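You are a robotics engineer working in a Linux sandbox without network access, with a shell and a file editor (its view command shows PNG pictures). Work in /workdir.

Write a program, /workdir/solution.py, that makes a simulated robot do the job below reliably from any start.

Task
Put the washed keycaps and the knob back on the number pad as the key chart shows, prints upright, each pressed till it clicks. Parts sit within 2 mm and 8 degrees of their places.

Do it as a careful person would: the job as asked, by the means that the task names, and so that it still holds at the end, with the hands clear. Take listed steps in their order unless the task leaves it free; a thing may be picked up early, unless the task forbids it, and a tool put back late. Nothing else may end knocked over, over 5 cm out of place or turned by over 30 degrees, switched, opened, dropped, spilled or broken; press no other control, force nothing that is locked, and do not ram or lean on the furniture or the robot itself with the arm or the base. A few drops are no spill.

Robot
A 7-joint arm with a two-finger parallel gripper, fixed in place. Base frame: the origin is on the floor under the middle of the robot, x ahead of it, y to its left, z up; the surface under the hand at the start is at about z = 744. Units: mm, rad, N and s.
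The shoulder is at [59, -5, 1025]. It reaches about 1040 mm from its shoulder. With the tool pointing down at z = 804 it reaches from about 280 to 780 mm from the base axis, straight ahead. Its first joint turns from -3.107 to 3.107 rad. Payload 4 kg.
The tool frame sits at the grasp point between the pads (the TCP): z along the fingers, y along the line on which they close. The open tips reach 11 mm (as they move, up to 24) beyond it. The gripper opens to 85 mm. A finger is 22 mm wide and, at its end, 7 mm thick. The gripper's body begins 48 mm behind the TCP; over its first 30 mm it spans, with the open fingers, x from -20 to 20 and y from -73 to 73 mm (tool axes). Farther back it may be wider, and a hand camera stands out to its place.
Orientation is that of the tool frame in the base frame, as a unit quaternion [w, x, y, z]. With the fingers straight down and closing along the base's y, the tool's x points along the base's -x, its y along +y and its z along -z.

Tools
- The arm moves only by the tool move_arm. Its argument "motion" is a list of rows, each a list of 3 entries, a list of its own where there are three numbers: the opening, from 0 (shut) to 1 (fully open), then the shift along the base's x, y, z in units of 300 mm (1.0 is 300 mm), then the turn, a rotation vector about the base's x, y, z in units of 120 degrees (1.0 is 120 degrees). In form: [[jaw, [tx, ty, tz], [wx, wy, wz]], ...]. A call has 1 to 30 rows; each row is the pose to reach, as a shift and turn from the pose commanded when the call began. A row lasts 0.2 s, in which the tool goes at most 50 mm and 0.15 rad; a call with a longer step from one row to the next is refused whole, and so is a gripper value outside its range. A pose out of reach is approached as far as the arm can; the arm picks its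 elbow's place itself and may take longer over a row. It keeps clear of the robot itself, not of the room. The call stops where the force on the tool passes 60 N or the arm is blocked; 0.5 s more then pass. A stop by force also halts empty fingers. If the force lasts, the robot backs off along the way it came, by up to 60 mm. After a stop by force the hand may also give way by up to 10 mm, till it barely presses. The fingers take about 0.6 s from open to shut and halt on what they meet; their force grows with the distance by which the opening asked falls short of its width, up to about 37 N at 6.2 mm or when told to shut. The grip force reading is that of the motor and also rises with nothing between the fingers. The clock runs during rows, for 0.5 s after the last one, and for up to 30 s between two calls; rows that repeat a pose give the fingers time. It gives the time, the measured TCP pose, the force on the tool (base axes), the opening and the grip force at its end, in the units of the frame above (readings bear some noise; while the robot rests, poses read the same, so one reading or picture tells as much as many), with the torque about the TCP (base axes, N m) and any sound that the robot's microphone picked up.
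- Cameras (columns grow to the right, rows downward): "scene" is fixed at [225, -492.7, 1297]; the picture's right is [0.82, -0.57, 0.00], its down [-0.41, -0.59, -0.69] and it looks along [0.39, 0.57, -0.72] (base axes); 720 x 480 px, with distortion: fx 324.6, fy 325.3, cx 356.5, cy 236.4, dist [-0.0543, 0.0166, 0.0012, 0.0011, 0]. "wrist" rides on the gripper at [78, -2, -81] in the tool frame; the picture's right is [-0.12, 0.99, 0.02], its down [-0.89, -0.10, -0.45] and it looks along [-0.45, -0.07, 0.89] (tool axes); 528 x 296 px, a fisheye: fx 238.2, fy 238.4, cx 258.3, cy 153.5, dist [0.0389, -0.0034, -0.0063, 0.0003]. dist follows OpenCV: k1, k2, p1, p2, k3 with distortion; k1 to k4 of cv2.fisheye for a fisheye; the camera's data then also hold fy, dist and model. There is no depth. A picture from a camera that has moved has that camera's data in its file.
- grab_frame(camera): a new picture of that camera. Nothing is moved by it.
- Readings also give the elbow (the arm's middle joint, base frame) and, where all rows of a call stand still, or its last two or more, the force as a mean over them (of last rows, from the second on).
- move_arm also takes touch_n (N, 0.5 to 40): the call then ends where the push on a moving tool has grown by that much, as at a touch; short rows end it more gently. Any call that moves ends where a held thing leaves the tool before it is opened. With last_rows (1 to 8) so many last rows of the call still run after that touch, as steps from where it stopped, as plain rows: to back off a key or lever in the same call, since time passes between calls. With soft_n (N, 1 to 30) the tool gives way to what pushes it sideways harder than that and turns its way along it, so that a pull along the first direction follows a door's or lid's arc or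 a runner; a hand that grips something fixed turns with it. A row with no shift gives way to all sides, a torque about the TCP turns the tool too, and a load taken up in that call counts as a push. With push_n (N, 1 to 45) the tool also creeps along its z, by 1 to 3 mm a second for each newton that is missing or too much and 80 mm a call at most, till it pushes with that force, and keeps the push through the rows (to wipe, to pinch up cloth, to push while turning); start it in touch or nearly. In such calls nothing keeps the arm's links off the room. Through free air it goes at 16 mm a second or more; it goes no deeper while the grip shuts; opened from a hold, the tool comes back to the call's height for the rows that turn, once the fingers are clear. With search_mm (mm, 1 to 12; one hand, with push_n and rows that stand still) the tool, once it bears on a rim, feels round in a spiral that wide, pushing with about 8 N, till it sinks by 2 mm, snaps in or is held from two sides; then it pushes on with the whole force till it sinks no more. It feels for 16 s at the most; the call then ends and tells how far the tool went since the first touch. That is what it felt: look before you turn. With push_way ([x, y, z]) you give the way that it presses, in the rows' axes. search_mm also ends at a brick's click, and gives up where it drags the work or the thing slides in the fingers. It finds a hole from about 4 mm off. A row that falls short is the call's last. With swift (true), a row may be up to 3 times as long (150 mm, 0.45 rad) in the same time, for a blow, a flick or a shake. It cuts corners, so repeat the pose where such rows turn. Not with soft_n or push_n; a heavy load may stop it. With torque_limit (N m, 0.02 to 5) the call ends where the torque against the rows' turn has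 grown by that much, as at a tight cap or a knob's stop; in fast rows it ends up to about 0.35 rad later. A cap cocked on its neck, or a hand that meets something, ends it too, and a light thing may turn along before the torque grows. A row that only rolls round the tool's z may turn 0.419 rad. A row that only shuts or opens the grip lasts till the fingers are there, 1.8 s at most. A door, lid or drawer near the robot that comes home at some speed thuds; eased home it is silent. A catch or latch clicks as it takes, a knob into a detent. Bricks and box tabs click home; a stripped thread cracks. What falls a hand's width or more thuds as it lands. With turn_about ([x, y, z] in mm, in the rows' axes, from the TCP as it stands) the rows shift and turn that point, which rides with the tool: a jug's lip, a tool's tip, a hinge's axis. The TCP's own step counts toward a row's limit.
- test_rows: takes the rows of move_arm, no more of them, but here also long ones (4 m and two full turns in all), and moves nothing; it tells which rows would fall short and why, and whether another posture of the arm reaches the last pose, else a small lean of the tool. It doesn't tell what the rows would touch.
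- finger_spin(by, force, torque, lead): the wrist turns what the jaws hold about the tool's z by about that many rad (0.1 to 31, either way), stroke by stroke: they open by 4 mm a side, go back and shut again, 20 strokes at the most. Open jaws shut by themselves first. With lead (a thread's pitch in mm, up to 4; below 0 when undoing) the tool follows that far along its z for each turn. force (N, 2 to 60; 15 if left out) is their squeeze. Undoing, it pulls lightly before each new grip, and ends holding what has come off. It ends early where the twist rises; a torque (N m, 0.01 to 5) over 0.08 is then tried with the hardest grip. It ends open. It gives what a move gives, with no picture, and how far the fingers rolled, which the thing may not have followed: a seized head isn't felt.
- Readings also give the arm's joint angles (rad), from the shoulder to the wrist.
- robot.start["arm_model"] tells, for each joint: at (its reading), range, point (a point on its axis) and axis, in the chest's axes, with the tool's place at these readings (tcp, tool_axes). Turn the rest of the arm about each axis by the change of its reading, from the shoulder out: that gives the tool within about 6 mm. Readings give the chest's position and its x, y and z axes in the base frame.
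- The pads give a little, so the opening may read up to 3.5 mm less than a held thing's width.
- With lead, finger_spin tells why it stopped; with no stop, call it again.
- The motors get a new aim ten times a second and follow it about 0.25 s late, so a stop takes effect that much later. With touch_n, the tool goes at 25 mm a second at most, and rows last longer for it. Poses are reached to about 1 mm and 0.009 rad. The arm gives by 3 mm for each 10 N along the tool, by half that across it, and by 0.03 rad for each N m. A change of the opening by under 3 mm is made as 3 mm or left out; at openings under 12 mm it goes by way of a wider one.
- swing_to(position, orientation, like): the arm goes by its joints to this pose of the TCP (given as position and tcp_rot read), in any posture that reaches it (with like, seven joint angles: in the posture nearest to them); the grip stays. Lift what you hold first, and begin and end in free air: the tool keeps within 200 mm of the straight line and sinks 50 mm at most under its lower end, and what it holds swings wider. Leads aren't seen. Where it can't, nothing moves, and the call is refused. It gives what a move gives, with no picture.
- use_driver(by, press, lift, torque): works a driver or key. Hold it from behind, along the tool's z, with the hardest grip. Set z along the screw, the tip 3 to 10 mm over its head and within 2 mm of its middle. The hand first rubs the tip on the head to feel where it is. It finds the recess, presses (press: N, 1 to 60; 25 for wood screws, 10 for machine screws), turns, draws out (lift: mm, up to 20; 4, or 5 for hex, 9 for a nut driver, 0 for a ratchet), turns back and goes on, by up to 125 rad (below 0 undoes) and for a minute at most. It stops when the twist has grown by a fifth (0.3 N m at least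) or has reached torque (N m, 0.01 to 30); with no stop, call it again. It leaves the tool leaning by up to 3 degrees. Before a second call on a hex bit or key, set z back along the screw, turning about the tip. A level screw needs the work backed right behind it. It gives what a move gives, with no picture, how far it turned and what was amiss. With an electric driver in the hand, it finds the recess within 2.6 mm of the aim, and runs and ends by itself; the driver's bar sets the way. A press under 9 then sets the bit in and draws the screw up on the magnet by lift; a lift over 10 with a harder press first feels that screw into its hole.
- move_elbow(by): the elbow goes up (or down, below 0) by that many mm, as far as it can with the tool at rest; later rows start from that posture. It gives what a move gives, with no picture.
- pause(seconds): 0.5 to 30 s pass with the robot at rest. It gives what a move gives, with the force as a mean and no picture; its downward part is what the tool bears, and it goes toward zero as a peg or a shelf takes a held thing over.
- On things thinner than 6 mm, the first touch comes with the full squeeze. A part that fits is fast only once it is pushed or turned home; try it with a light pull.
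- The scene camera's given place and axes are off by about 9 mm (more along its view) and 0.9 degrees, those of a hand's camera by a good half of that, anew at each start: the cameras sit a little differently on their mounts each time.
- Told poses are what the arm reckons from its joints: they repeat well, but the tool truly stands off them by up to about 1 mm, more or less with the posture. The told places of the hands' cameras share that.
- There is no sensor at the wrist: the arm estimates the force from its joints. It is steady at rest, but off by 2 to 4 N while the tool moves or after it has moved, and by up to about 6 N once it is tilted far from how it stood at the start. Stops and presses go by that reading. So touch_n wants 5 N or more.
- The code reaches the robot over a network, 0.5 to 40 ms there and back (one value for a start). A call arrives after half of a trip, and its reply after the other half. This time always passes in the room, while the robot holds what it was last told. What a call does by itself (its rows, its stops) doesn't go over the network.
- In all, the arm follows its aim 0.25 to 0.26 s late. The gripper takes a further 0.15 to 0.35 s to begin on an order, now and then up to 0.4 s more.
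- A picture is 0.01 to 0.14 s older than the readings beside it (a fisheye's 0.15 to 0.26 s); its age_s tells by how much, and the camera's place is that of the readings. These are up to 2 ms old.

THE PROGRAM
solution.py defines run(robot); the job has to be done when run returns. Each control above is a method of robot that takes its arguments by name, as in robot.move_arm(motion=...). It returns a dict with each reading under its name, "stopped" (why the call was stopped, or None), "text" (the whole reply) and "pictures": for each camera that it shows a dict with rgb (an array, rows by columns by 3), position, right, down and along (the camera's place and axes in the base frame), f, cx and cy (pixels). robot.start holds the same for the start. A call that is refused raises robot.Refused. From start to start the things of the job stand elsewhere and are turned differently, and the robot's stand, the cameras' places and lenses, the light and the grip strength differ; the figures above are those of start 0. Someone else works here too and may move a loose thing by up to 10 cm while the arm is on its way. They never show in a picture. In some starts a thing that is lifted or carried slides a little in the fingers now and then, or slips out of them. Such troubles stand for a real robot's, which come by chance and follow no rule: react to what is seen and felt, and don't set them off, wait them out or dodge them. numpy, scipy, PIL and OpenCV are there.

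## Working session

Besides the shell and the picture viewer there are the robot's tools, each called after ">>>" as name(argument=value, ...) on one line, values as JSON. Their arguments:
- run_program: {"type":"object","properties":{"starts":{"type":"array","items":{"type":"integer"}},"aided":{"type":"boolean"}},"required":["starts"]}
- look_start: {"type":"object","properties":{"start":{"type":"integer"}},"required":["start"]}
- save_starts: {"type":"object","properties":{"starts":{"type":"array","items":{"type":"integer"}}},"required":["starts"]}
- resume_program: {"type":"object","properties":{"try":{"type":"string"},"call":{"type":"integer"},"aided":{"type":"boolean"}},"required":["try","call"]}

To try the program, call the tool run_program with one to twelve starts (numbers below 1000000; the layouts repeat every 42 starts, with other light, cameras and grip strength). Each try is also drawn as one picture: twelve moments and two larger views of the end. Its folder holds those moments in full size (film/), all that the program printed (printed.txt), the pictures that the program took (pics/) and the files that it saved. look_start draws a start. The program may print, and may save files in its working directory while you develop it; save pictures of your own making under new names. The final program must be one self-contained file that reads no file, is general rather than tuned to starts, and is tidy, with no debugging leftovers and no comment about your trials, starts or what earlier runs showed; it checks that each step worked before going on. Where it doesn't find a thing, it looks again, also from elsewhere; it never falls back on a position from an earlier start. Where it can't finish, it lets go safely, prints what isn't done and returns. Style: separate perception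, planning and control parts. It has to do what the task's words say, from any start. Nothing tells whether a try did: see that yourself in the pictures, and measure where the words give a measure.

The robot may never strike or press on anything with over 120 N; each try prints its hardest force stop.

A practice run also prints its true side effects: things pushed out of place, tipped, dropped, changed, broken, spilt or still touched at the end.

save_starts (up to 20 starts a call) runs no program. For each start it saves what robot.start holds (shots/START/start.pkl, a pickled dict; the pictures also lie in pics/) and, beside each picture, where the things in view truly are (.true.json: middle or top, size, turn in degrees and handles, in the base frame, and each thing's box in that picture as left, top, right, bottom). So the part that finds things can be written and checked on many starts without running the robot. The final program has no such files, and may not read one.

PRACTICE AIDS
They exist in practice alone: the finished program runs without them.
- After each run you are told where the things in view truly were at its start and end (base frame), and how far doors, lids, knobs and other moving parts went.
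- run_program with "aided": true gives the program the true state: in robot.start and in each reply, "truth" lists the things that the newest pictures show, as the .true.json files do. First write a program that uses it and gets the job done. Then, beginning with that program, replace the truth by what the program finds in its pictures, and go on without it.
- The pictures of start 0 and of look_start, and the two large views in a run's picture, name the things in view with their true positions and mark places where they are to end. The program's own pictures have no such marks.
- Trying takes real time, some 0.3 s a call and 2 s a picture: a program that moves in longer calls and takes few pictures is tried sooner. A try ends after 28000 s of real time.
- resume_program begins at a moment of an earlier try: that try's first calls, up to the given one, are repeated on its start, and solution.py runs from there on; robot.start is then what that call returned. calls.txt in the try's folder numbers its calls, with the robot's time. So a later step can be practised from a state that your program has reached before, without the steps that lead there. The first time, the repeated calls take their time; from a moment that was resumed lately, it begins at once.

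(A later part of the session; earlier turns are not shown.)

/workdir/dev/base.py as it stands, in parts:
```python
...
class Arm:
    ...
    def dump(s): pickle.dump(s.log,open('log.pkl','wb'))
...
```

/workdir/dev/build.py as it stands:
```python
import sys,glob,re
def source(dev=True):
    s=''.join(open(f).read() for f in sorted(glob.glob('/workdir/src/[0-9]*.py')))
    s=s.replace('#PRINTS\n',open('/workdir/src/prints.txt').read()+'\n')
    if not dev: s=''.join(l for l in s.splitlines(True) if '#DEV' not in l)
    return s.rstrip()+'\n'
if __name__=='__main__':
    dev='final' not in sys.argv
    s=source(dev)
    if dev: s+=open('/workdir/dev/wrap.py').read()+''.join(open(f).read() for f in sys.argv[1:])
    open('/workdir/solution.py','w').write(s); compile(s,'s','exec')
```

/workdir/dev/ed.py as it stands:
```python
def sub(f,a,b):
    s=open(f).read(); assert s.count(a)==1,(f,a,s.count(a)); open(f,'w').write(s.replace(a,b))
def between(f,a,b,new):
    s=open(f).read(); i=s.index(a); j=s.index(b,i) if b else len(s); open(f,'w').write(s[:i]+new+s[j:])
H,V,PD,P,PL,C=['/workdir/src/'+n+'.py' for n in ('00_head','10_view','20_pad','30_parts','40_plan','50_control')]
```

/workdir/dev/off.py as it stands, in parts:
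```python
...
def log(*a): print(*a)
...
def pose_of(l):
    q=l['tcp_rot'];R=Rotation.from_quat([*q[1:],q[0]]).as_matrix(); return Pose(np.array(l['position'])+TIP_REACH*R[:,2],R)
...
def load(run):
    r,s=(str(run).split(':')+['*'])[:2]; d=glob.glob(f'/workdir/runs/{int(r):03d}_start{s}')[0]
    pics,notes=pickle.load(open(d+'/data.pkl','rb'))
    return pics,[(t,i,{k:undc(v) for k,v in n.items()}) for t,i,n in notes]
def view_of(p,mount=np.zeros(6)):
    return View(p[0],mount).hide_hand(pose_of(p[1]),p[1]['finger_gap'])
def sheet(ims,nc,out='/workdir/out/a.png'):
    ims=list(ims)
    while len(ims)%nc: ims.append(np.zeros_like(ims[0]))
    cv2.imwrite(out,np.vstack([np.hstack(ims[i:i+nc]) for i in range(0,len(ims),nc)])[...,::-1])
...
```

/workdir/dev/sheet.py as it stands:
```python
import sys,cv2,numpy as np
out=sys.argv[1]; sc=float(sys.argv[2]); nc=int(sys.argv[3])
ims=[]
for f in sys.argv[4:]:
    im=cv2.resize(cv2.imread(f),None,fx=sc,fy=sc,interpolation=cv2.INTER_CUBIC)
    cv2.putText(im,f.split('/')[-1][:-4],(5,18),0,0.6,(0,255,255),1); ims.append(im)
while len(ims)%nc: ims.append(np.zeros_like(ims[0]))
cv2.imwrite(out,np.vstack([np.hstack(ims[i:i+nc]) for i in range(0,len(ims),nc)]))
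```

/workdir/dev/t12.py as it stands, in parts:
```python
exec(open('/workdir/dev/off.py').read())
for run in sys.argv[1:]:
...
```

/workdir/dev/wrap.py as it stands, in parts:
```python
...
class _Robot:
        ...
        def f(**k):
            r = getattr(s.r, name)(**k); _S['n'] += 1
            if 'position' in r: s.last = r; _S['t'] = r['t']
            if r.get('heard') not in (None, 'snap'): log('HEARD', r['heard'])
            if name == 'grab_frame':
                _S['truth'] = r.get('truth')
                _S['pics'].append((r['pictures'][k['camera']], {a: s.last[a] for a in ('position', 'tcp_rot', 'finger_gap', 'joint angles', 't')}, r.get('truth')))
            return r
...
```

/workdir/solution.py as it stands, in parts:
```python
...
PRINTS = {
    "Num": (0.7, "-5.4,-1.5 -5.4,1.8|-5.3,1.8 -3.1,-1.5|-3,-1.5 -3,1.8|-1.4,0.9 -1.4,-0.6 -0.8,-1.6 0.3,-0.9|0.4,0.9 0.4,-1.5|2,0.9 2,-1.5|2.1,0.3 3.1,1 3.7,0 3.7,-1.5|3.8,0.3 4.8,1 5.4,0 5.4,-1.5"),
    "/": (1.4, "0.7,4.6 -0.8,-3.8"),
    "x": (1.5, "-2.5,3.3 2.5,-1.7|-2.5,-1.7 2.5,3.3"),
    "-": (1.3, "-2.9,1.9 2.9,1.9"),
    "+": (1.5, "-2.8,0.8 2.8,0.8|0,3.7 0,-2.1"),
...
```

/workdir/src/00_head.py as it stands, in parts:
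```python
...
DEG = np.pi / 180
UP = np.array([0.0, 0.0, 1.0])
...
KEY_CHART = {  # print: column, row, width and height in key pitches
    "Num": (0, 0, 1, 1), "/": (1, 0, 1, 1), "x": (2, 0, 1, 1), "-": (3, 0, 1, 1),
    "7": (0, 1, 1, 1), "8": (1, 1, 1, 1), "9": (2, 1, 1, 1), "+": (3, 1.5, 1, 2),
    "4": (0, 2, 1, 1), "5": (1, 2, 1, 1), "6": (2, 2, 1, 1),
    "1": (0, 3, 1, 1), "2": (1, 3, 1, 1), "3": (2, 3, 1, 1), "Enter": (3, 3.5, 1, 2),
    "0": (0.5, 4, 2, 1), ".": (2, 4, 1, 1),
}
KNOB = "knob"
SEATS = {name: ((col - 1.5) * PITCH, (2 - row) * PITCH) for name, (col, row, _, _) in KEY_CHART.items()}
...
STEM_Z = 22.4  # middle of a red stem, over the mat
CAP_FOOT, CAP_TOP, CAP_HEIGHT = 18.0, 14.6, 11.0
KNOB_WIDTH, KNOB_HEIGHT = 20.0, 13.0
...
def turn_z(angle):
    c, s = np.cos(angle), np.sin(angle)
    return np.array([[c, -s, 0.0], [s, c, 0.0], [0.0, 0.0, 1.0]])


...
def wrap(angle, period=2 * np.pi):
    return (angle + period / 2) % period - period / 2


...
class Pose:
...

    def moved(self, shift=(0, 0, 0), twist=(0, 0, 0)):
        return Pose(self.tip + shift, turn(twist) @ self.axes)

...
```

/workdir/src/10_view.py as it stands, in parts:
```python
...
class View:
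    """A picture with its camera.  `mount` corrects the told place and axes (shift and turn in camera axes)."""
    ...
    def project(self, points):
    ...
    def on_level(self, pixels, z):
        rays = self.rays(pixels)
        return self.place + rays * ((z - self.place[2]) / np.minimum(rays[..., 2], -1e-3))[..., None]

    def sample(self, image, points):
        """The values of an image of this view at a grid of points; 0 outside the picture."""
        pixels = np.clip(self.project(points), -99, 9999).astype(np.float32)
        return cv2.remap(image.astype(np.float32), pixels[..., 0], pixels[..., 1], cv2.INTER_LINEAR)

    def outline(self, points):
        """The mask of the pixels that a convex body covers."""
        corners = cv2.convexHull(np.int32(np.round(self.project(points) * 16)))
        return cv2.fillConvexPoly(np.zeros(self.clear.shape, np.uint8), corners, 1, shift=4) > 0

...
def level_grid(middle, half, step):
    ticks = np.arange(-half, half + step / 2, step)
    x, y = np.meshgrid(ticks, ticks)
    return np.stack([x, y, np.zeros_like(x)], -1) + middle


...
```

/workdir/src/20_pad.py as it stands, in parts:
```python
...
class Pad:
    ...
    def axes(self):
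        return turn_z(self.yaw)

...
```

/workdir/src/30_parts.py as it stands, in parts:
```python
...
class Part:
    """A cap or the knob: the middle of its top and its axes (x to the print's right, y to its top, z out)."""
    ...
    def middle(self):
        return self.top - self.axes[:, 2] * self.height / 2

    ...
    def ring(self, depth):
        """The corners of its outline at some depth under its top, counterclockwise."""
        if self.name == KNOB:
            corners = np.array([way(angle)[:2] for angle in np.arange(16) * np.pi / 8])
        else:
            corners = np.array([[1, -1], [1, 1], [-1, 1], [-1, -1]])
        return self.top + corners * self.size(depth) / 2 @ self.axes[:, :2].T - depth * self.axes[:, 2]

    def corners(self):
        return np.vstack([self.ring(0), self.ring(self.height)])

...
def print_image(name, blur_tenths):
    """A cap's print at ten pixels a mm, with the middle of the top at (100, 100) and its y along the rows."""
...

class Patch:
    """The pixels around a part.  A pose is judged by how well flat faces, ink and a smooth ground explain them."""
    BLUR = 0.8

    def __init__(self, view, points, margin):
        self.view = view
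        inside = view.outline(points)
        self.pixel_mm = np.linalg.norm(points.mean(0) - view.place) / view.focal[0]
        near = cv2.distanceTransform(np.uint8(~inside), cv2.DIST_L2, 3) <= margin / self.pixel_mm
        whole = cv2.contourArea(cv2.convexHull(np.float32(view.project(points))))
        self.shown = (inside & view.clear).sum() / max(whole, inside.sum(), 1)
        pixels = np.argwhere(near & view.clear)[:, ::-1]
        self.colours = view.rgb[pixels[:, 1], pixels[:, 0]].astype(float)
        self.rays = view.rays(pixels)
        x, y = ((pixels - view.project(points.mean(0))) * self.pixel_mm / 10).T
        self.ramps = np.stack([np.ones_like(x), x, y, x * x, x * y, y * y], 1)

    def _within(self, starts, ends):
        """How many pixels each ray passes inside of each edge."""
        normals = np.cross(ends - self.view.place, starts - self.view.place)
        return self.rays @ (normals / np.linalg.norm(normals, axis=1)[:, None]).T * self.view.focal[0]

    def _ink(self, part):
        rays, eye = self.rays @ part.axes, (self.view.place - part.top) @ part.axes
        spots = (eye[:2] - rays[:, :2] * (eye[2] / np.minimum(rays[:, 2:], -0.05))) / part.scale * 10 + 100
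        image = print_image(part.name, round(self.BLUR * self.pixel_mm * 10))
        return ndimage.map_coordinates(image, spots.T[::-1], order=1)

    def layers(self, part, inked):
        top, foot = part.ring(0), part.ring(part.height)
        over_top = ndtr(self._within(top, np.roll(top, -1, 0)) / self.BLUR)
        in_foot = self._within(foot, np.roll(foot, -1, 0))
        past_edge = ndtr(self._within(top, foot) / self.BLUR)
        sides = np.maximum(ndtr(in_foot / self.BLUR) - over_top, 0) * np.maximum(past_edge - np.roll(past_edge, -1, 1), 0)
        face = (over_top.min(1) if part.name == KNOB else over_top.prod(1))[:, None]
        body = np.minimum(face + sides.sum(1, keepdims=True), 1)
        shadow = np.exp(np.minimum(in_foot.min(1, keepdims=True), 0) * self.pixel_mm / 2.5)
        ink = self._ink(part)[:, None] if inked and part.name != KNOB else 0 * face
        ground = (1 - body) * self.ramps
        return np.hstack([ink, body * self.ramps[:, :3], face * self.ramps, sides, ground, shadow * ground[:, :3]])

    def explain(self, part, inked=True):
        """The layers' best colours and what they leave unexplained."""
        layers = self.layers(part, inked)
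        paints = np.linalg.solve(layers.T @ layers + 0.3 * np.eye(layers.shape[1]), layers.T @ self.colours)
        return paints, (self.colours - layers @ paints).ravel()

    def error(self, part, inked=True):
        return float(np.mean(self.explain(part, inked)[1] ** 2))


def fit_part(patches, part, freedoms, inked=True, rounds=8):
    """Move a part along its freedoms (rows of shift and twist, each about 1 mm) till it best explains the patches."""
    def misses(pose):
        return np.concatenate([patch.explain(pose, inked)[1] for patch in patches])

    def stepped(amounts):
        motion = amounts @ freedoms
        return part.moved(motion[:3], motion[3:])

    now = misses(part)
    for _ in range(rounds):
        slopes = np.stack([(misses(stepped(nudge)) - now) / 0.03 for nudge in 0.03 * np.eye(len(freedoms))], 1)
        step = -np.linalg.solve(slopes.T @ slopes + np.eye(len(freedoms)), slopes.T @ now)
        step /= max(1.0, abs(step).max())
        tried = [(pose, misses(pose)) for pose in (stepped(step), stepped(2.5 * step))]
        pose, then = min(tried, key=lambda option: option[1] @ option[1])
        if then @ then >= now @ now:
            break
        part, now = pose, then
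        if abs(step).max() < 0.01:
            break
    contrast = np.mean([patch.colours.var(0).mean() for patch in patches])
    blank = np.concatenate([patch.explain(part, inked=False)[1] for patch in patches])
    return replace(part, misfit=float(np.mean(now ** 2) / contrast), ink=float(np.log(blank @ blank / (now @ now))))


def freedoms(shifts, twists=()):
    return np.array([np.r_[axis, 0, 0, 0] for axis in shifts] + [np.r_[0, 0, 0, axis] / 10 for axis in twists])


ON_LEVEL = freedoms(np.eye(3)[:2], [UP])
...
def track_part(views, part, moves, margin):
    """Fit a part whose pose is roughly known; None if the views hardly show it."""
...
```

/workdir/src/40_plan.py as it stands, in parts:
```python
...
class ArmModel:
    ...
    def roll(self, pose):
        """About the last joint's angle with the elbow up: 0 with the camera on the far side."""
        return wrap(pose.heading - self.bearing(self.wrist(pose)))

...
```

```bash
cd /workdir && cp -r src src_v1 && python3 - <<'EOF'
exec(open('/workdir/dev/ed.py').read())
sub(P,'''    def moved(self, shift''','''    def faces(self):
        """The corners of its top and foot, and of its sides, counterclockwise as seen from outside."""
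        top, foot = self.ring(0), self.ring(self.height)
        return np.stack([top, foot[::-1]]), np.stack([top, foot, np.roll(foot, -1, 0), np.roll(top, -1, 0)], 1)

    def moved(self, shift''')
between(P,'class Patch:','def fit_part','''class Patch:
    """The pixels around a part.  A pose is judged by how well flat faces and ink explain the steps between them."""
    BLUR = 0.8
    STEP = 3
    POWER = 0.5

    def __init__(self, view, points, margin):
        self.view = view
        inside = view.outline(points)
        self.pixel_mm = np.linalg.norm(points.mean(0) - view.place) / view.focal[0]
        near = (cv2.distanceTransform(np.uint8(~inside), cv2.DIST_L2, 3) <= margin / self.pixel_mm) & view.clear
        whole = cv2.contourArea(cv2.convexHull(np.float32(view.project(points))))
        self.shown = (inside & view.clear).sum() / max(whole, inside.sum(), 1)
        pixels = np.argwhere(near)[:, ::-1]
        self.rays = view.rays(pixels)
        x, y = ((pixels - view.project(points.mean(0))) * self.pixel_mm / 10).T
        self.ramps = np.stack([np.ones_like(x), x, y, x * x, x * y, y * y], 1)
        index = np.where(near, np.cumsum(near).reshape(near.shape) - 1, -1)
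        pairs = np.hstack([[grid[self.STEP:].ravel(), grid[:-self.STEP].ravel()] for grid in (index, index.T)])
        self.pairs = pairs[:, pairs.min(0) >= 0]
        self.steps = self._steps(100 / self.POWER * ((view.rgb[near].astype(float) + 5) / 100) ** self.POWER)

    def _steps(self, values):
        return values[self.pairs[0]] - values[self.pairs[1]]

    def _cover(self, faces):
        """How much of each pixel each face covers; nothing if it is turned away."""
        spokes = faces - self.view.place
        normals = np.cross(np.roll(spokes, -1, 1), spokes)
        normals *= self.view.focal[0] / self.BLUR / np.linalg.norm(normals, axis=-1, keepdims=True)
        between_opposite_edges = np.maximum(sum(np.split(ndtr(normals @ self.rays.T), 2, axis=1)) - 1, 0)
        return (between_opposite_edges.prod(1) if faces.shape[1] == 4 else between_opposite_edges.min(1)).T

    def _mark(self, name, middle, part):
        rays, eye = self.rays @ part.axes, (self.view.place - middle) @ part.axes
        spots = (eye[:2] + rays[:, :2] * abs(eye[2] / np.maximum(abs(rays[:, 2:]), 0.05))) / part.scale * 10 + 100
        return ndimage.map_coordinates(print_image(name, round(self.BLUR * self.pixel_mm * 10)), spots.T[::-1], order=1)

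    def layers(self, part, inked):
        ends, sides = (self._cover(faces) for faces in part.faces())
        if (self.view.place - part.top) @ part.axes[:, 2] < 0:
            ink = ends[:, 1] * self._mark(SOCKET, part.top - part.height * part.axes[:, 2], part)
        else:
            ink = ends[:, 0] * (self._mark(part.name, part.top, part) if inked and part.name != KNOB else 0)
        end = ends.sum(1, keepdims=True)
        body = end + sides.sum(1, keepdims=True)
        return np.hstack([ink[:, None], end * self.ramps, sides, body * self.ramps[:, 1:], self.ramps[:, 1:]])

    def misses(self, part, inked=True):
        """What the layers leave unexplained when each has its best colour."""
        layers = self._steps(self.layers(part, inked))
        paints = np.linalg.solve(layers.T @ layers + 0.3 * np.eye(layers.shape[1]), layers.T @ self.steps)
        return (self.steps - layers @ paints).ravel()

    def error(self, part, inked=True):
        return float(np.mean(self.misses(part, inked) ** 2))


''')
sub(P,"patch.explain(pose, inked)[1]","patch.misses(pose, inked)")
sub(P,"patch.explain(part, inked=False)[1]","patch.misses(part, inked=False)")
sub(P,"contrast = np.mean([patch.colours.var(0).mean() for patch in patches])","contrast = sum(np.sum(patch.steps ** 2) for patch in patches)")
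sub(P,"np.mean(now ** 2) / contrast","now @ now / contrast")
sub(H,'KNOB = "knob"','KNOB, SOCKET = "knob", "socket"')
sub('src/prints.txt','}\n','''    SOCKET: (2.0, "-2,-2 -2,2|0,-2 0,2|2,-2 2,2|-2,-2 2,-2|-2,2 2,2"),\n}\n''')
EOF
cat > dev/ev.py <<'EOF'
exec(open('/workdir/dev/off.py').read())
if sys.argv[1]=='old': exec(''.join(open(f).read() for f in sorted(glob.glob('src_v1/30*.py'))))
else: Patch.STEP=int(sys.argv[1]); Patch.POWER=float(sys.argv[2])
R={k:[] for k in ('lifted','held','set','flip')}; F={}
t0=time.time()
for run in '10:0 10:1 11:2 11:3 11:4 11:8 11:16 11:26'.split():
  pics,notes=load(run)
  for t,i,n in notes:
    r=n['rough']
    if r is None or not pics[i][2]: continue
    tr=min(pics[i][2],key=lambda t:np.linalg.norm(t['centre']-r.middle))
    if np.linalg.norm(tr['centre']-r.middle)>3.5 or tr['tilt']>3: continue
    if t not in ('lifted','held','set') and not (t=='inspect' and r.name in ('/','Enter','0','Num','8')): continue
    v=view_of(pics[i],n['mount']); now=pose_of(pics[i][1])
    if t in ('lifted','held'):
        s=track_part([v],r.moved(0.7*now.axes[:,0]),freedoms(now.axes.T[:2]),1.0); d=(s.top-r.top)@now.axes
        if t=='lifted': d0=d
        R[t].append([*(d-d0*(t=='held'))[:2],0,s.misfit,s.ink])
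    elif t=='set':
        s=track_part([v],r.moved([.5,.5,0],2*DEG*UP),ON_LEVEL,1.0); R[t].append([*((s.top-r.top)@now.axes)[:2],wrap(s.yaw-tr['yaw']*DEG)/DEG,s.misfit,s.ink])
    else:
        r=replace(r,axes=turn_z(tr['yaw']*DEG)); s=track_part([v],r,ON_LEVEL,2.5); P=Patch(v,s.corners(),2)
        F.setdefault(r.name,[]).append(np.log(fit_part([P],s.moved(twist=np.pi*UP),ON_LEVEL).misfit/fit_part([P],s,ON_LEVEL).misfit))
print(sys.argv[1:],round(time.time()-t0))
for k in ('lifted','held','set'):
    a=np.array(R[k]); print(' ',k,'mean',a[:,:3].mean(0),'sd',a[:,:3].std(0),'max',abs(a[:,:4]).max(0),'ink',np.percentile(a[:,4],[0,5,50]))
print('  ',{k:np.percentile(v,[0,50]).round(2).tolist() for k,v in F.items()})
EOF
export OMP_NUM_THREADS=1; (python3 dev/ev.py old; python3 dev/ev.py 3 0.5;  python3 dev/ev.py 3 1) > out/e1 & (python3 dev/ev.py 2 0.5; python3 dev/ev.py 2 0.1;  python3 dev/ev.py 1 0.5) > out/e2; wait; cat out/e1 out/e2
```

```text
['old'] 18
  lifted mean [ 0.14 -0.03  0.  ] sd [0.5  0.25 0.  ] max [1.98 1.9  0.   0.12] ink [0.   0.05 0.61]
  held mean [ 0.07 -0.    0.  ] sd [0.37 0.51 0.  ] max [1.56 4.46 0.   0.2 ] ink [0.03 0.05 0.34]
  set mean [0.21 0.07 0.34] sd [0.41 0.29 0.83] max [1.12 0.76 3.48 0.25] ink [0.04 0.15 0.91]
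   {'Num': [0.54, 0.69], '/': [0.07, 0.27], '0': [0.13, 0.39], 'Enter': [0.14, 0.26], '8': [0.61, 0.81]}
['3', '0.5'] 22
  lifted mean [ 0.14 -0.01  0.  ] sd [0.46 0.22 0.  ] max [1.56 1.02 0.   0.64] ink [0.05 0.11 1.06]
  held mean [ 0.06 -0.03  0.  ] sd [0.43 0.3  0.  ] max [2.27 1.49 0.   0.66] ink [0.   0.07 0.75]
  set mean [0.29 0.05 0.16] sd [0.45 0.27 0.95] max [1.49 0.65 3.89 0.57] ink [0.   0.2  0.99]
   {'Num': [0.45, 0.64], '/': [-0.01, 0.19], '0': [0.12, 0.39], 'Enter': [0.11, 0.24], '8': [0.7, 0.82]}
['3', '1'] 23
  lifted mean [ 0.16 -0.02  0.  ] sd [0.46 0.19 0.  ] max [1.58 0.78 0.   0.57] ink [0.02 0.07 0.83]
  held mean [0.08 0.01 0.  ] sd [0.38 0.3  0.  ] max [2.35 1.81 0.   0.65] ink [0.   0.07 0.47]
  set mean [0.29 0.05 0.16] sd [0.43 0.26 0.94] max [1.4  0.62 3.38 0.59] ink [0.04 0.22 1.09]
   {'Num': [0.58, 0.75], '/': [0.1, 0.34], '0': [0.23, 0.53], 'Enter': [0.19, 0.36], '8': [0.82, 0.95]}
['2', '0.5'] 24
  lifted mean [0.18 0.01 0.  ] sd [0.45 0.26 0.  ] max [1.57 1.57 0.   0.8 ] ink [0.01 0.07 0.92]
  held mean [ 0.1  -0.07  0.  ] sd [0.52 0.42 0.  ] max [2.05 2.98 0.   0.73] ink [-0.    0.04  0.63]
  set mean [0.28 0.03 0.25] sd [0.43 0.27 0.83] max [1.37 1.08 2.48 0.59] ink [0.   0.05 0.78]
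   {'Num': [0.5, 0.65], '/': [0.0, 0.16], '0': [0.1, 0.45], 'Enter': [0.1, 0.2], '8': [0.68, 0.8]}
['2', '0.1'] 23
  lifted mean [0.2  0.01 0.  ] sd [0.45 0.31 0.  ] max [1.53 1.56 0.   0.79] ink [0.04 0.09 1.08]
  held mean [ 0.09 -0.04  0.  ] sd [0.58 0.39 0.  ] max [2.18 2.12 0.   0.74] ink [-0.    0.02  0.72]
  set mean [0.31 0.   0.32] sd [0.45 0.29 0.89] max [1.42 1.09 3.59 0.65] ink [0.   0.03 0.64]
   {'Num': [0.38, 0.56], '/': [-0.06, 0.1], '0': [0.04, 0.31], 'Enter': [0.07, 0.15], '8': [0.55, 0.67]}
['1', '0.5'] 23
  lifted mean [ 0.2  -0.01  0.  ] sd [0.45 0.26 0.  ] max [1.57 1.48 0.   0.82] ink [0.03 0.06 0.68]
  held mean [ 0.16 -0.02  0.  ] sd [0.55 0.39 0.  ] max [1.95 2.79 0.   0.81] ink [-0.   0.   0.4]
  set mean [0.28 0.03 0.28] sd [0.48 0.29 0.92] max [1.4  1.06 2.4  0.7 ] ink [0.   0.04 0.56]
   {'Num': [0.45, 0.61], '/': [0.01, 0.12], '0': [0.06, 0.33], 'Enter': [0.09, 0.18], '8': [0.56, 0.62]}
```

```bash
cd /workdir && export OMP_NUM_THREADS=1; (python3 dev/ev.py 3 1.5;  python3 dev/ev.py 3 2.2) > out/e1 & (python3 dev/ev.py 4 1; python3 dev/ev.py 5 1.3) > out/e2; wait; cat out/e1 out/e2
cat > dev/glyph0.py <<'EOF'
exec(open('/workdir/dev/off.py').read())
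Patch.POWER=1
S=[]
for run in '10:0 10:1 11:2 11:3 11:4 11:5 11:8 11:16 11:18 11:26'.split():
  pics,notes=load(run)
  for t,i,n in notes:
    if t=='take' and n['rough'].name!=KNOB:
        for j in (i-1,i):
            v=view_of(pics[j],n['mount']); s=track_part([v],n['rough'],ON_LEVEL,2.5)
            if s and s.ink>.2: S.append((pics[j],n['mount'],s.__dict__,j==i))
pickle.dump(S,open('out/glyph.pkl','wb'))
ims=[]
g=level_grid(np.zeros(3),10,0.1)
for name in KEY_CHART:
    acc=[]
    for p,m,s,k in S:
        if s['name']==name and not k:
            s=Part(**s); v=View(p[0],m); im=v.sample(v.rgb.mean(-1),g*s.scale@s.axes.T+s.top); acc.append(im/np.percentile(im[40:160,40:160],80))
    im=np.mean(acc,0); t=print_image(name,4)
    ims.append(np.uint8(np.clip(np.dstack([np.hstack([im,1-.85*t])[::-1]]*3)*220,0,255)))
pics,notes=load('11:5'); n=notes[-1][2]; v=view_of(pics[70],n['mount']); c=v.on_level([206,151],n['pad'].origin[2]+10.5)
ims.append(np.uint8(np.hstack([v.sample(v.rgb,g*.958@turn_z(n['pad'].yaw-.1).T+c),np.dstack([220-200*print_image(SOCKET,4)]*3)])))
sheet(ims,4)
EOF
python3 dev/glyph0.py
```

```text
['3', '1.5'] 20
  lifted mean [ 0.17 -0.03  0.  ] sd [0.46 0.19 0.  ] max [1.57 0.64 0.   0.53] ink [0.   0.02 0.6 ]
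  held mean [0.08 0.03 0.  ] sd [0.38 0.36 0.  ] max [2.21 1.76 0.   0.68] ink [-0.    0.04  0.27]
  set mean [0.28 0.05 0.11] sd [0.41 0.26 0.94] max [1.45 0.63 2.79 0.59] ink [0.07 0.2  1.23]
   {'Num': [0.66, 0.8], '/': [0.2, 0.4], '0': [0.36, 0.64], 'Enter': [0.3, 0.54], '8': [0.92, 1.08]}
['3', '2.2'] 20
  lifted mean [ 0.16 -0.05  0.  ] sd [0.47 0.22 0.  ] max [1.54 1.03 0.   0.51] ink [0.  0.  0.3]
  held mean [0.11 0.09 0.  ] sd [0.45 0.38 0.  ] max [2.44 2.12 0.   0.79] ink [0.   0.02 0.11]
  set mean [0.3  0.06 0.09] sd [0.38 0.27 0.9 ] max [1.17 0.66 2.93 0.43] ink [0.08 0.19 1.18]
   {'Num': [0.69, 0.79], '/': [0.19, 0.45], '0': [0.39, 0.63], 'Enter': [0.42, 0.66], '8': [0.99, 1.21]}
['4', '1'] 20
  lifted mean [ 0.16 -0.02  0.  ] sd [0.48 0.19 0.  ] max [1.57 0.76 0.   0.46] ink [0.01 0.07 0.84]
  held mean [0.04 0.01 0.  ] sd [0.41 0.26 0.  ] max [2.41 1.26 0.   0.58] ink [0.02 0.07 0.48]
  set mean [0.31 0.05 0.15] sd [0.4  0.27 1.03] max [1.25 0.64 3.83 0.32] ink [0.07 0.27 1.19]
   {'Num': [0.68, 0.86], '/': [0.11, 0.31], '0': [0.15, 0.45], 'Enter': [0.23, 0.41], '8': [0.78, 0.92]}
['5', '1.3'] 19
  lifted mean [ 0.13 -0.04  0.  ] sd [0.49 0.19 0.  ] max [1.6  0.55 0.   0.3 ] ink [0.   0.02 0.67]
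  held mean [0.07 0.04 0.  ] sd [0.46 0.26 0.  ] max [2.89 1.15 0.   0.61] ink [0.02 0.06 0.31]
  set mean [0.3  0.05 0.14] sd [0.42 0.27 0.99] max [1.28 0.63 3.69 0.41] ink [0.1  0.22 1.24]
   {'Num': [0.67, 0.92], '/': [0.15, 0.32], '0': [0.2, 0.49], 'Enter': [0.29, 0.5], '8': [0.81, 0.98]}
```

View /workdir/out/a.png

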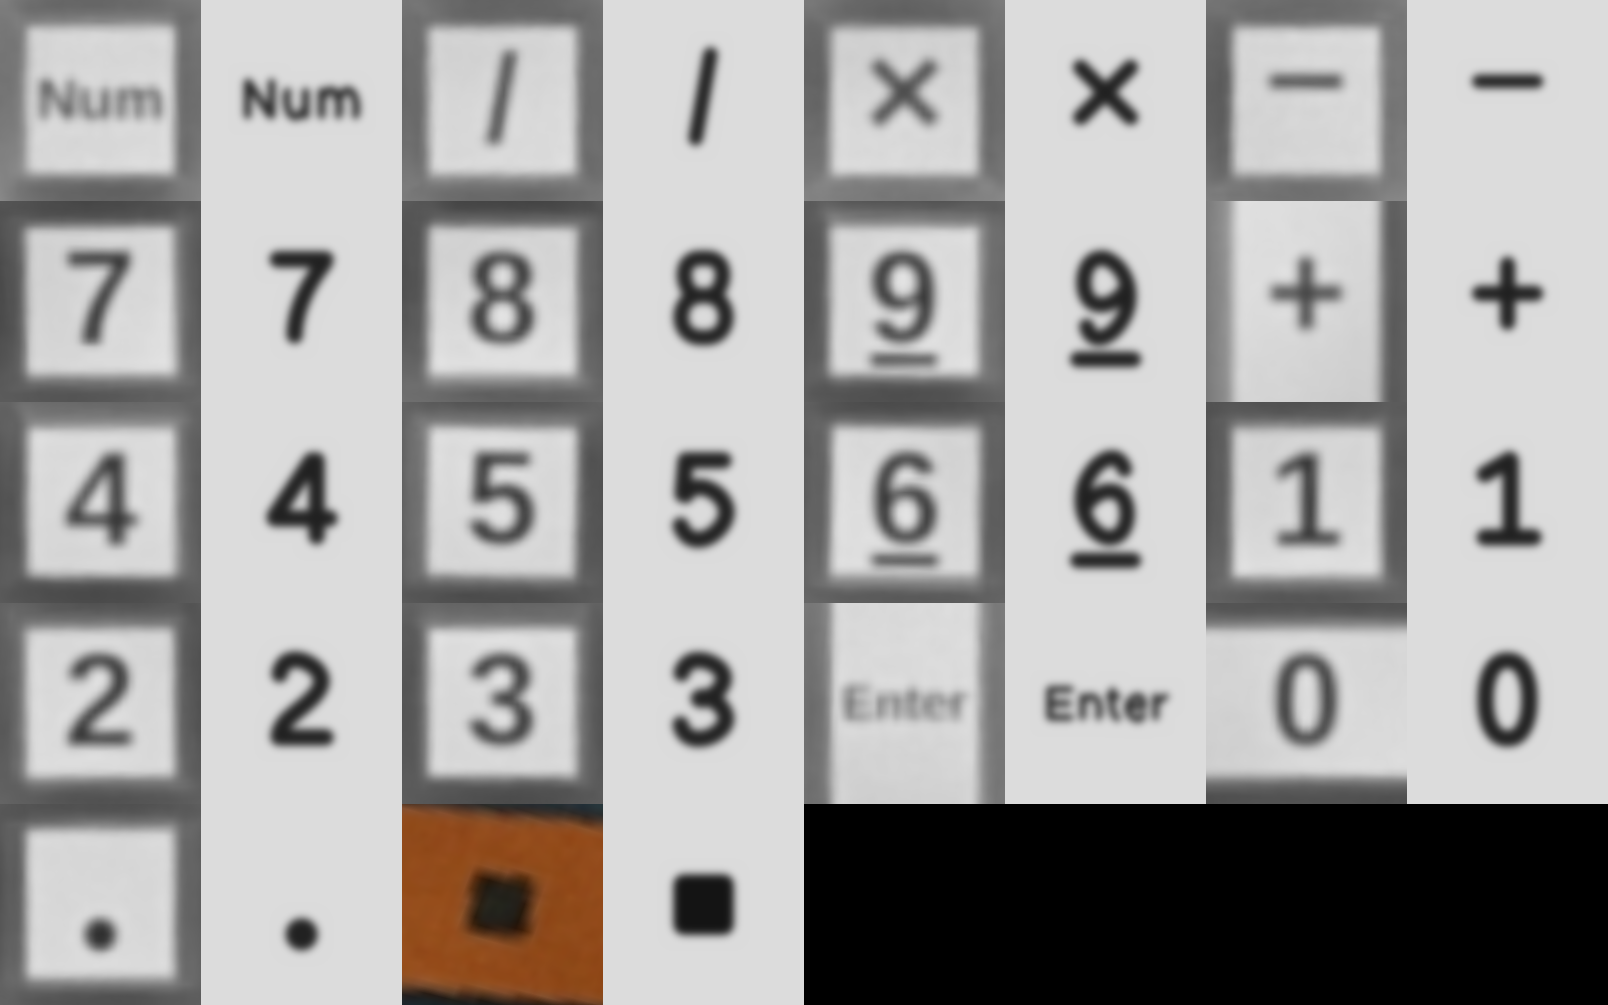

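```bash
cd /workdir && export OMP_NUM_THREADS=1; cat > dev/glyph1.py <<'EOF'
exec(open('/workdir/dev/off.py').read())
Patch.POWER=1.6
S=pickle.load(open('out/glyph.pkl','rb'))
D=[]
for p,m,s,k in S:
    s=Part(**s); D.append([Patch(view_of(p,m),s.corners(),2),s,k])
sub=D[::3]
def tot(): return np.mean([np.log(fit_part([P],s,ON_LEVEL,rounds=2).misfit) for P,s,k in sub])
for b in (.6,.7,.8,.9): Patch.BLUR=b; print('blur',b,tot())
Patch.BLUR=.75
for CAP_TOP in (14.2,14.4,14.6,14.8): print('top',CAP_TOP,tot())
CAP_TOP=14.6
for CAP_FOOT in (17.6,18,18.4): print('foot',CAP_FOOT,tot())
EOF
python3 dev/glyph1.py
```

```text
blur 0.6 -2.682947840596268
blur 0.7 -2.712904597939767
blur 0.8 -2.7063660734699218
blur 0.9 -2.642096025398348
top 14.2 -2.486696881096115
top 14.4 -2.628148966453299
top 14.6 -2.7247315145731985
top 14.8 -2.7521971014412134
foot 17.6 -2.6754297839806185
foot 18 -2.7247315145731985
foot 18.4 -2.7539577740187147
```

```bash
cd /workdir && export OMP_NUM_THREADS=1; sed -i 's/18.0, 14.6, 11.0/18.1, 14.7, 11.0/' src/00_head.py; sed -i 's/BLUR = 0.8/BLUR = 0.75/; s/POWER = 0.5/POWER = 1.5/' src/30_parts.py; cat > dev/glyph2.py <<'EOF'
exec(open('/workdir/dev/off.py').read())
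S=pickle.load(open('out/glyph.pkl','rb'))
names=list(KEY_CHART)[int(sys.argv[1])::2]
out={}
for name in names:
    D=[[Patch(view_of(p,m),Part(**s).corners(),2),Part(**s)] for p,m,s,k in S if s['name']==name][:24]
    w,st=PRINTS[name]; strokes=[np.array([q.split(',') for q in s.split()],float) for s in st.split('|')]
    cuts=np.cumsum([len(s) for s in strokes])[:-1]
    U,inv=np.unique(np.vstack(strokes),axis=0,return_inverse=True); inv=inv.ravel()
    x0=np.r_[w,0,0,U.ravel()]; x=x0.copy()
    def setx(x,nd=3):
        pts=(x[3:].reshape(-1,2)+x[1:3])[inv]
        PRINTS[name]=(round(float(x[0]),nd),'|'.join(' '.join(f'{round(a,nd)+0:g},{round(b,nd)+0:g}' for a,b in s) for s in np.split(pts,cuts))); print_image.cache_clear()
    def report():
        for d in D: d[1]=fit_part([d[0]],d[1],ON_LEVEL)
        m=[np.log(fit_part([P],s.moved(twist=np.pi*UP),ON_LEVEL).misfit/s.misfit) for P,s in D]
        return f'{np.mean([s.misfit for P,s in D]):.4f} {np.percentile(m,[0,20,50])}'
    r0=report()
    for it in range(4):
        Q=[];R=[];W=[]
        for d in D:
            P=d[0]; s=d[1]=fit_part([P],d[1],ON_LEVEL,rounds=3); r=P.misses(s)
            Q.append(np.linalg.qr(np.stack([P.misses(s.moved(.03*f[:3],.03*f[3:]))-r for f in ON_LEVEL],1))[0]); W.append(1/r.std())
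        def res(x):
            setx(x); o=[]
            for (P,s),q,w in zip(D,Q,W): r=P.misses(s); o.append(w*(r-q@(q.T@r)))
            return np.concatenate(o)
        r=res(x); J=np.stack([(res(x+.1*e)-res(x-.1*e))/.2 for e in np.eye(len(x))],1)
        lam=np.r_[1500,1,1,np.full(len(x)-3,1500)]
        x=x-np.linalg.solve(J.T@J+np.diag(lam),J.T@r+lam*(x-x0)); setx(x)
    setx(x,1); print(name,r0,'->',report(),x[:3]); out[name]=PRINTS[name]
pickle.dump(out,open(f'out/g{sys.argv[1]}.pkl','wb'))
EOF
python3 dev/glyph2.py 0 > out/e1 & python3 dev/glyph2.py 1 > out/e2; wait; cat out/e1 out/e2
```

```text
Num 0.1208 [0.08 0.28 0.7 ] -> 0.1001 [0.12 0.37 0.89] [ 0.78 -0.02 -0.06]
x 0.0581 [0.59 1.43 2.02] -> 0.0572 [0.59 1.79 2.04] [ 1.43 -0.02  0.12]
7 0.0592 [0.66 1.36 1.69] -> 0.0471 [0.7  1.52 2.02] [ 1.48 -0.05 -0.28]
9 0.0907 [0.8  1.34 1.62] -> 0.0596 [0.81 1.69 2.12] [ 1.42  0.02 -0.05]
4 0.0794 [0.7  1.39 1.73] -> 0.0510 [0.92 1.81 2.23] [ 1.38 -0.13  0.03]
6 0.0844 [0.78 1.47 1.75] -> 0.0588 [0.95 1.61 2.22] [ 1.38 -0.11 -0.15]
2 0.0548 [0.7  1.17 1.59] -> 0.0444 [0.65 1.2  1.9 ] [ 1.44 -0.06 -0.08]
Enter 0.0699 [0.1  0.28 0.41] -> 0.0655 [0.11 0.28 0.41] [ 0.86 -0.16 -0.01]
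. 0.0595 [0.69 1.23 1.69] -> 0.0583 [0.71 1.24 1.72] [ 3.24 -0.02 -0.1 ]
/ 0.0799 [0.05 0.16 0.36] -> 0.0786 [0.08 0.14 0.31] [ 1.28 -0.04 -0.11]
- 0.0782 [0.47 1.08 1.41] -> 0.0758 [0.47 1.12 1.41] [ 1.31 -0.06 -0.03]
8 0.0585 [0.58 0.97 1.13] -> 0.0494 [0.58 1.05 1.22] [ 1.47 -0.05 -0.08]
+ 0.0761 [0.12 0.91 1.1 ] -> 0.0744 [0.12 1.04 1.17] [ 1.38 -0.08  0.06]
5 0.0771 [0.93 1.3  1.51] -> 0.0463 [0.99 1.64 1.89] [ 1.49  0.16 -0.23]
1 0.0676 [0.51 1.24 1.41] -> 0.0547 [0.51 1.34 1.58] [ 1.39 -0.09  0.07]
3 0.0600 [0.93 1.33 1.68] -> 0.0529 [0.85 1.43 1.83] [ 1.45  0.02 -0.04]
0 0.0583 [0.08 0.27 0.57] -> 0.0540 [0.05 0.26 0.63] [1.47 0.02 0.03]
```

```bash
cd /workdir && cat > dev/t13.py <<'EOF'
exec(open('/workdir/dev/off.py').read())
import textwrap
G={**pickle.load(open('out/g0.pkl','rb')),**pickle.load(open('out/g1.pkl','rb'))}
G['.']=(3.2,'0,-3.1 0,-3.1'); G['socket']=PRINTS[SOCKET]
s="# Each print as pen strokes on the cap's top: the pen's width, and curves through points x,y.\nPRINTS = {\n"
for n in "Num / x - + Enter . 0 1 2 3 4 5 6 7 8 9 socket".split():
    head=f'    {"SOCKET" if n=="socket" else chr(34)+n+chr(34)}: ({G[n][0]}, '; lines=['']
    for st in G[n][1].split('|'):
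        if len(head)+len(lines[-1])+len(st)>114: lines.append('')
        lines[-1]+=st+'|'
    lines[-1]=lines[-1][:-1]
    s+=head+('\n'+' '*len(head)).join(f'"{l}"' for l in lines)+'),\n'
open('src/prints.txt','w').write(s+'}\n')
A=[]
for i in range(44):
    st=pickle.load(open(f'shots/{i}/start.pkl','rb')); v=View(st['pictures']['wrist']); p=pose_of(st)
    e=(v.place-p.tip)@p.axes; r=v.rays([v.middle[0],0])@p.axes
    A.append([*e,e[0]+r[0]/r[2]*(40-e[2]),*v.project(p.tip),v.focal[0],*v.rgb.shape[:2]])
print(np.percentile(A,[0,10,50,90,100],axis=0))
EOF
python3 dev/t13.py; python3 dev/sheet.py out/a.png 0.65 4 $(for i in 1 2 3 5 6 7 9 11 12 13 14 15; do ls shots/$i/pics/*scene.png | head -1; done)
```

```text
[[  73.1    -5.7  -104.8    72.36  231.74  170.4   221.5   296.    528.  ]
 [  75.24   -4.51 -104.11   89.34  243.5   180.63  232.64  296.    528.  ]
 [  80.77    0.58 -101.92  103.08  262.59  200.91  245.85  296.    528.  ]
 [  84.17    4.77  -98.09  115.25  282.77  224.43  259.48  296.    528.  ]
 [  86.3     6.16  -97.56  117.74  297.42  233.15  271.6   296.    528.  ]]
```

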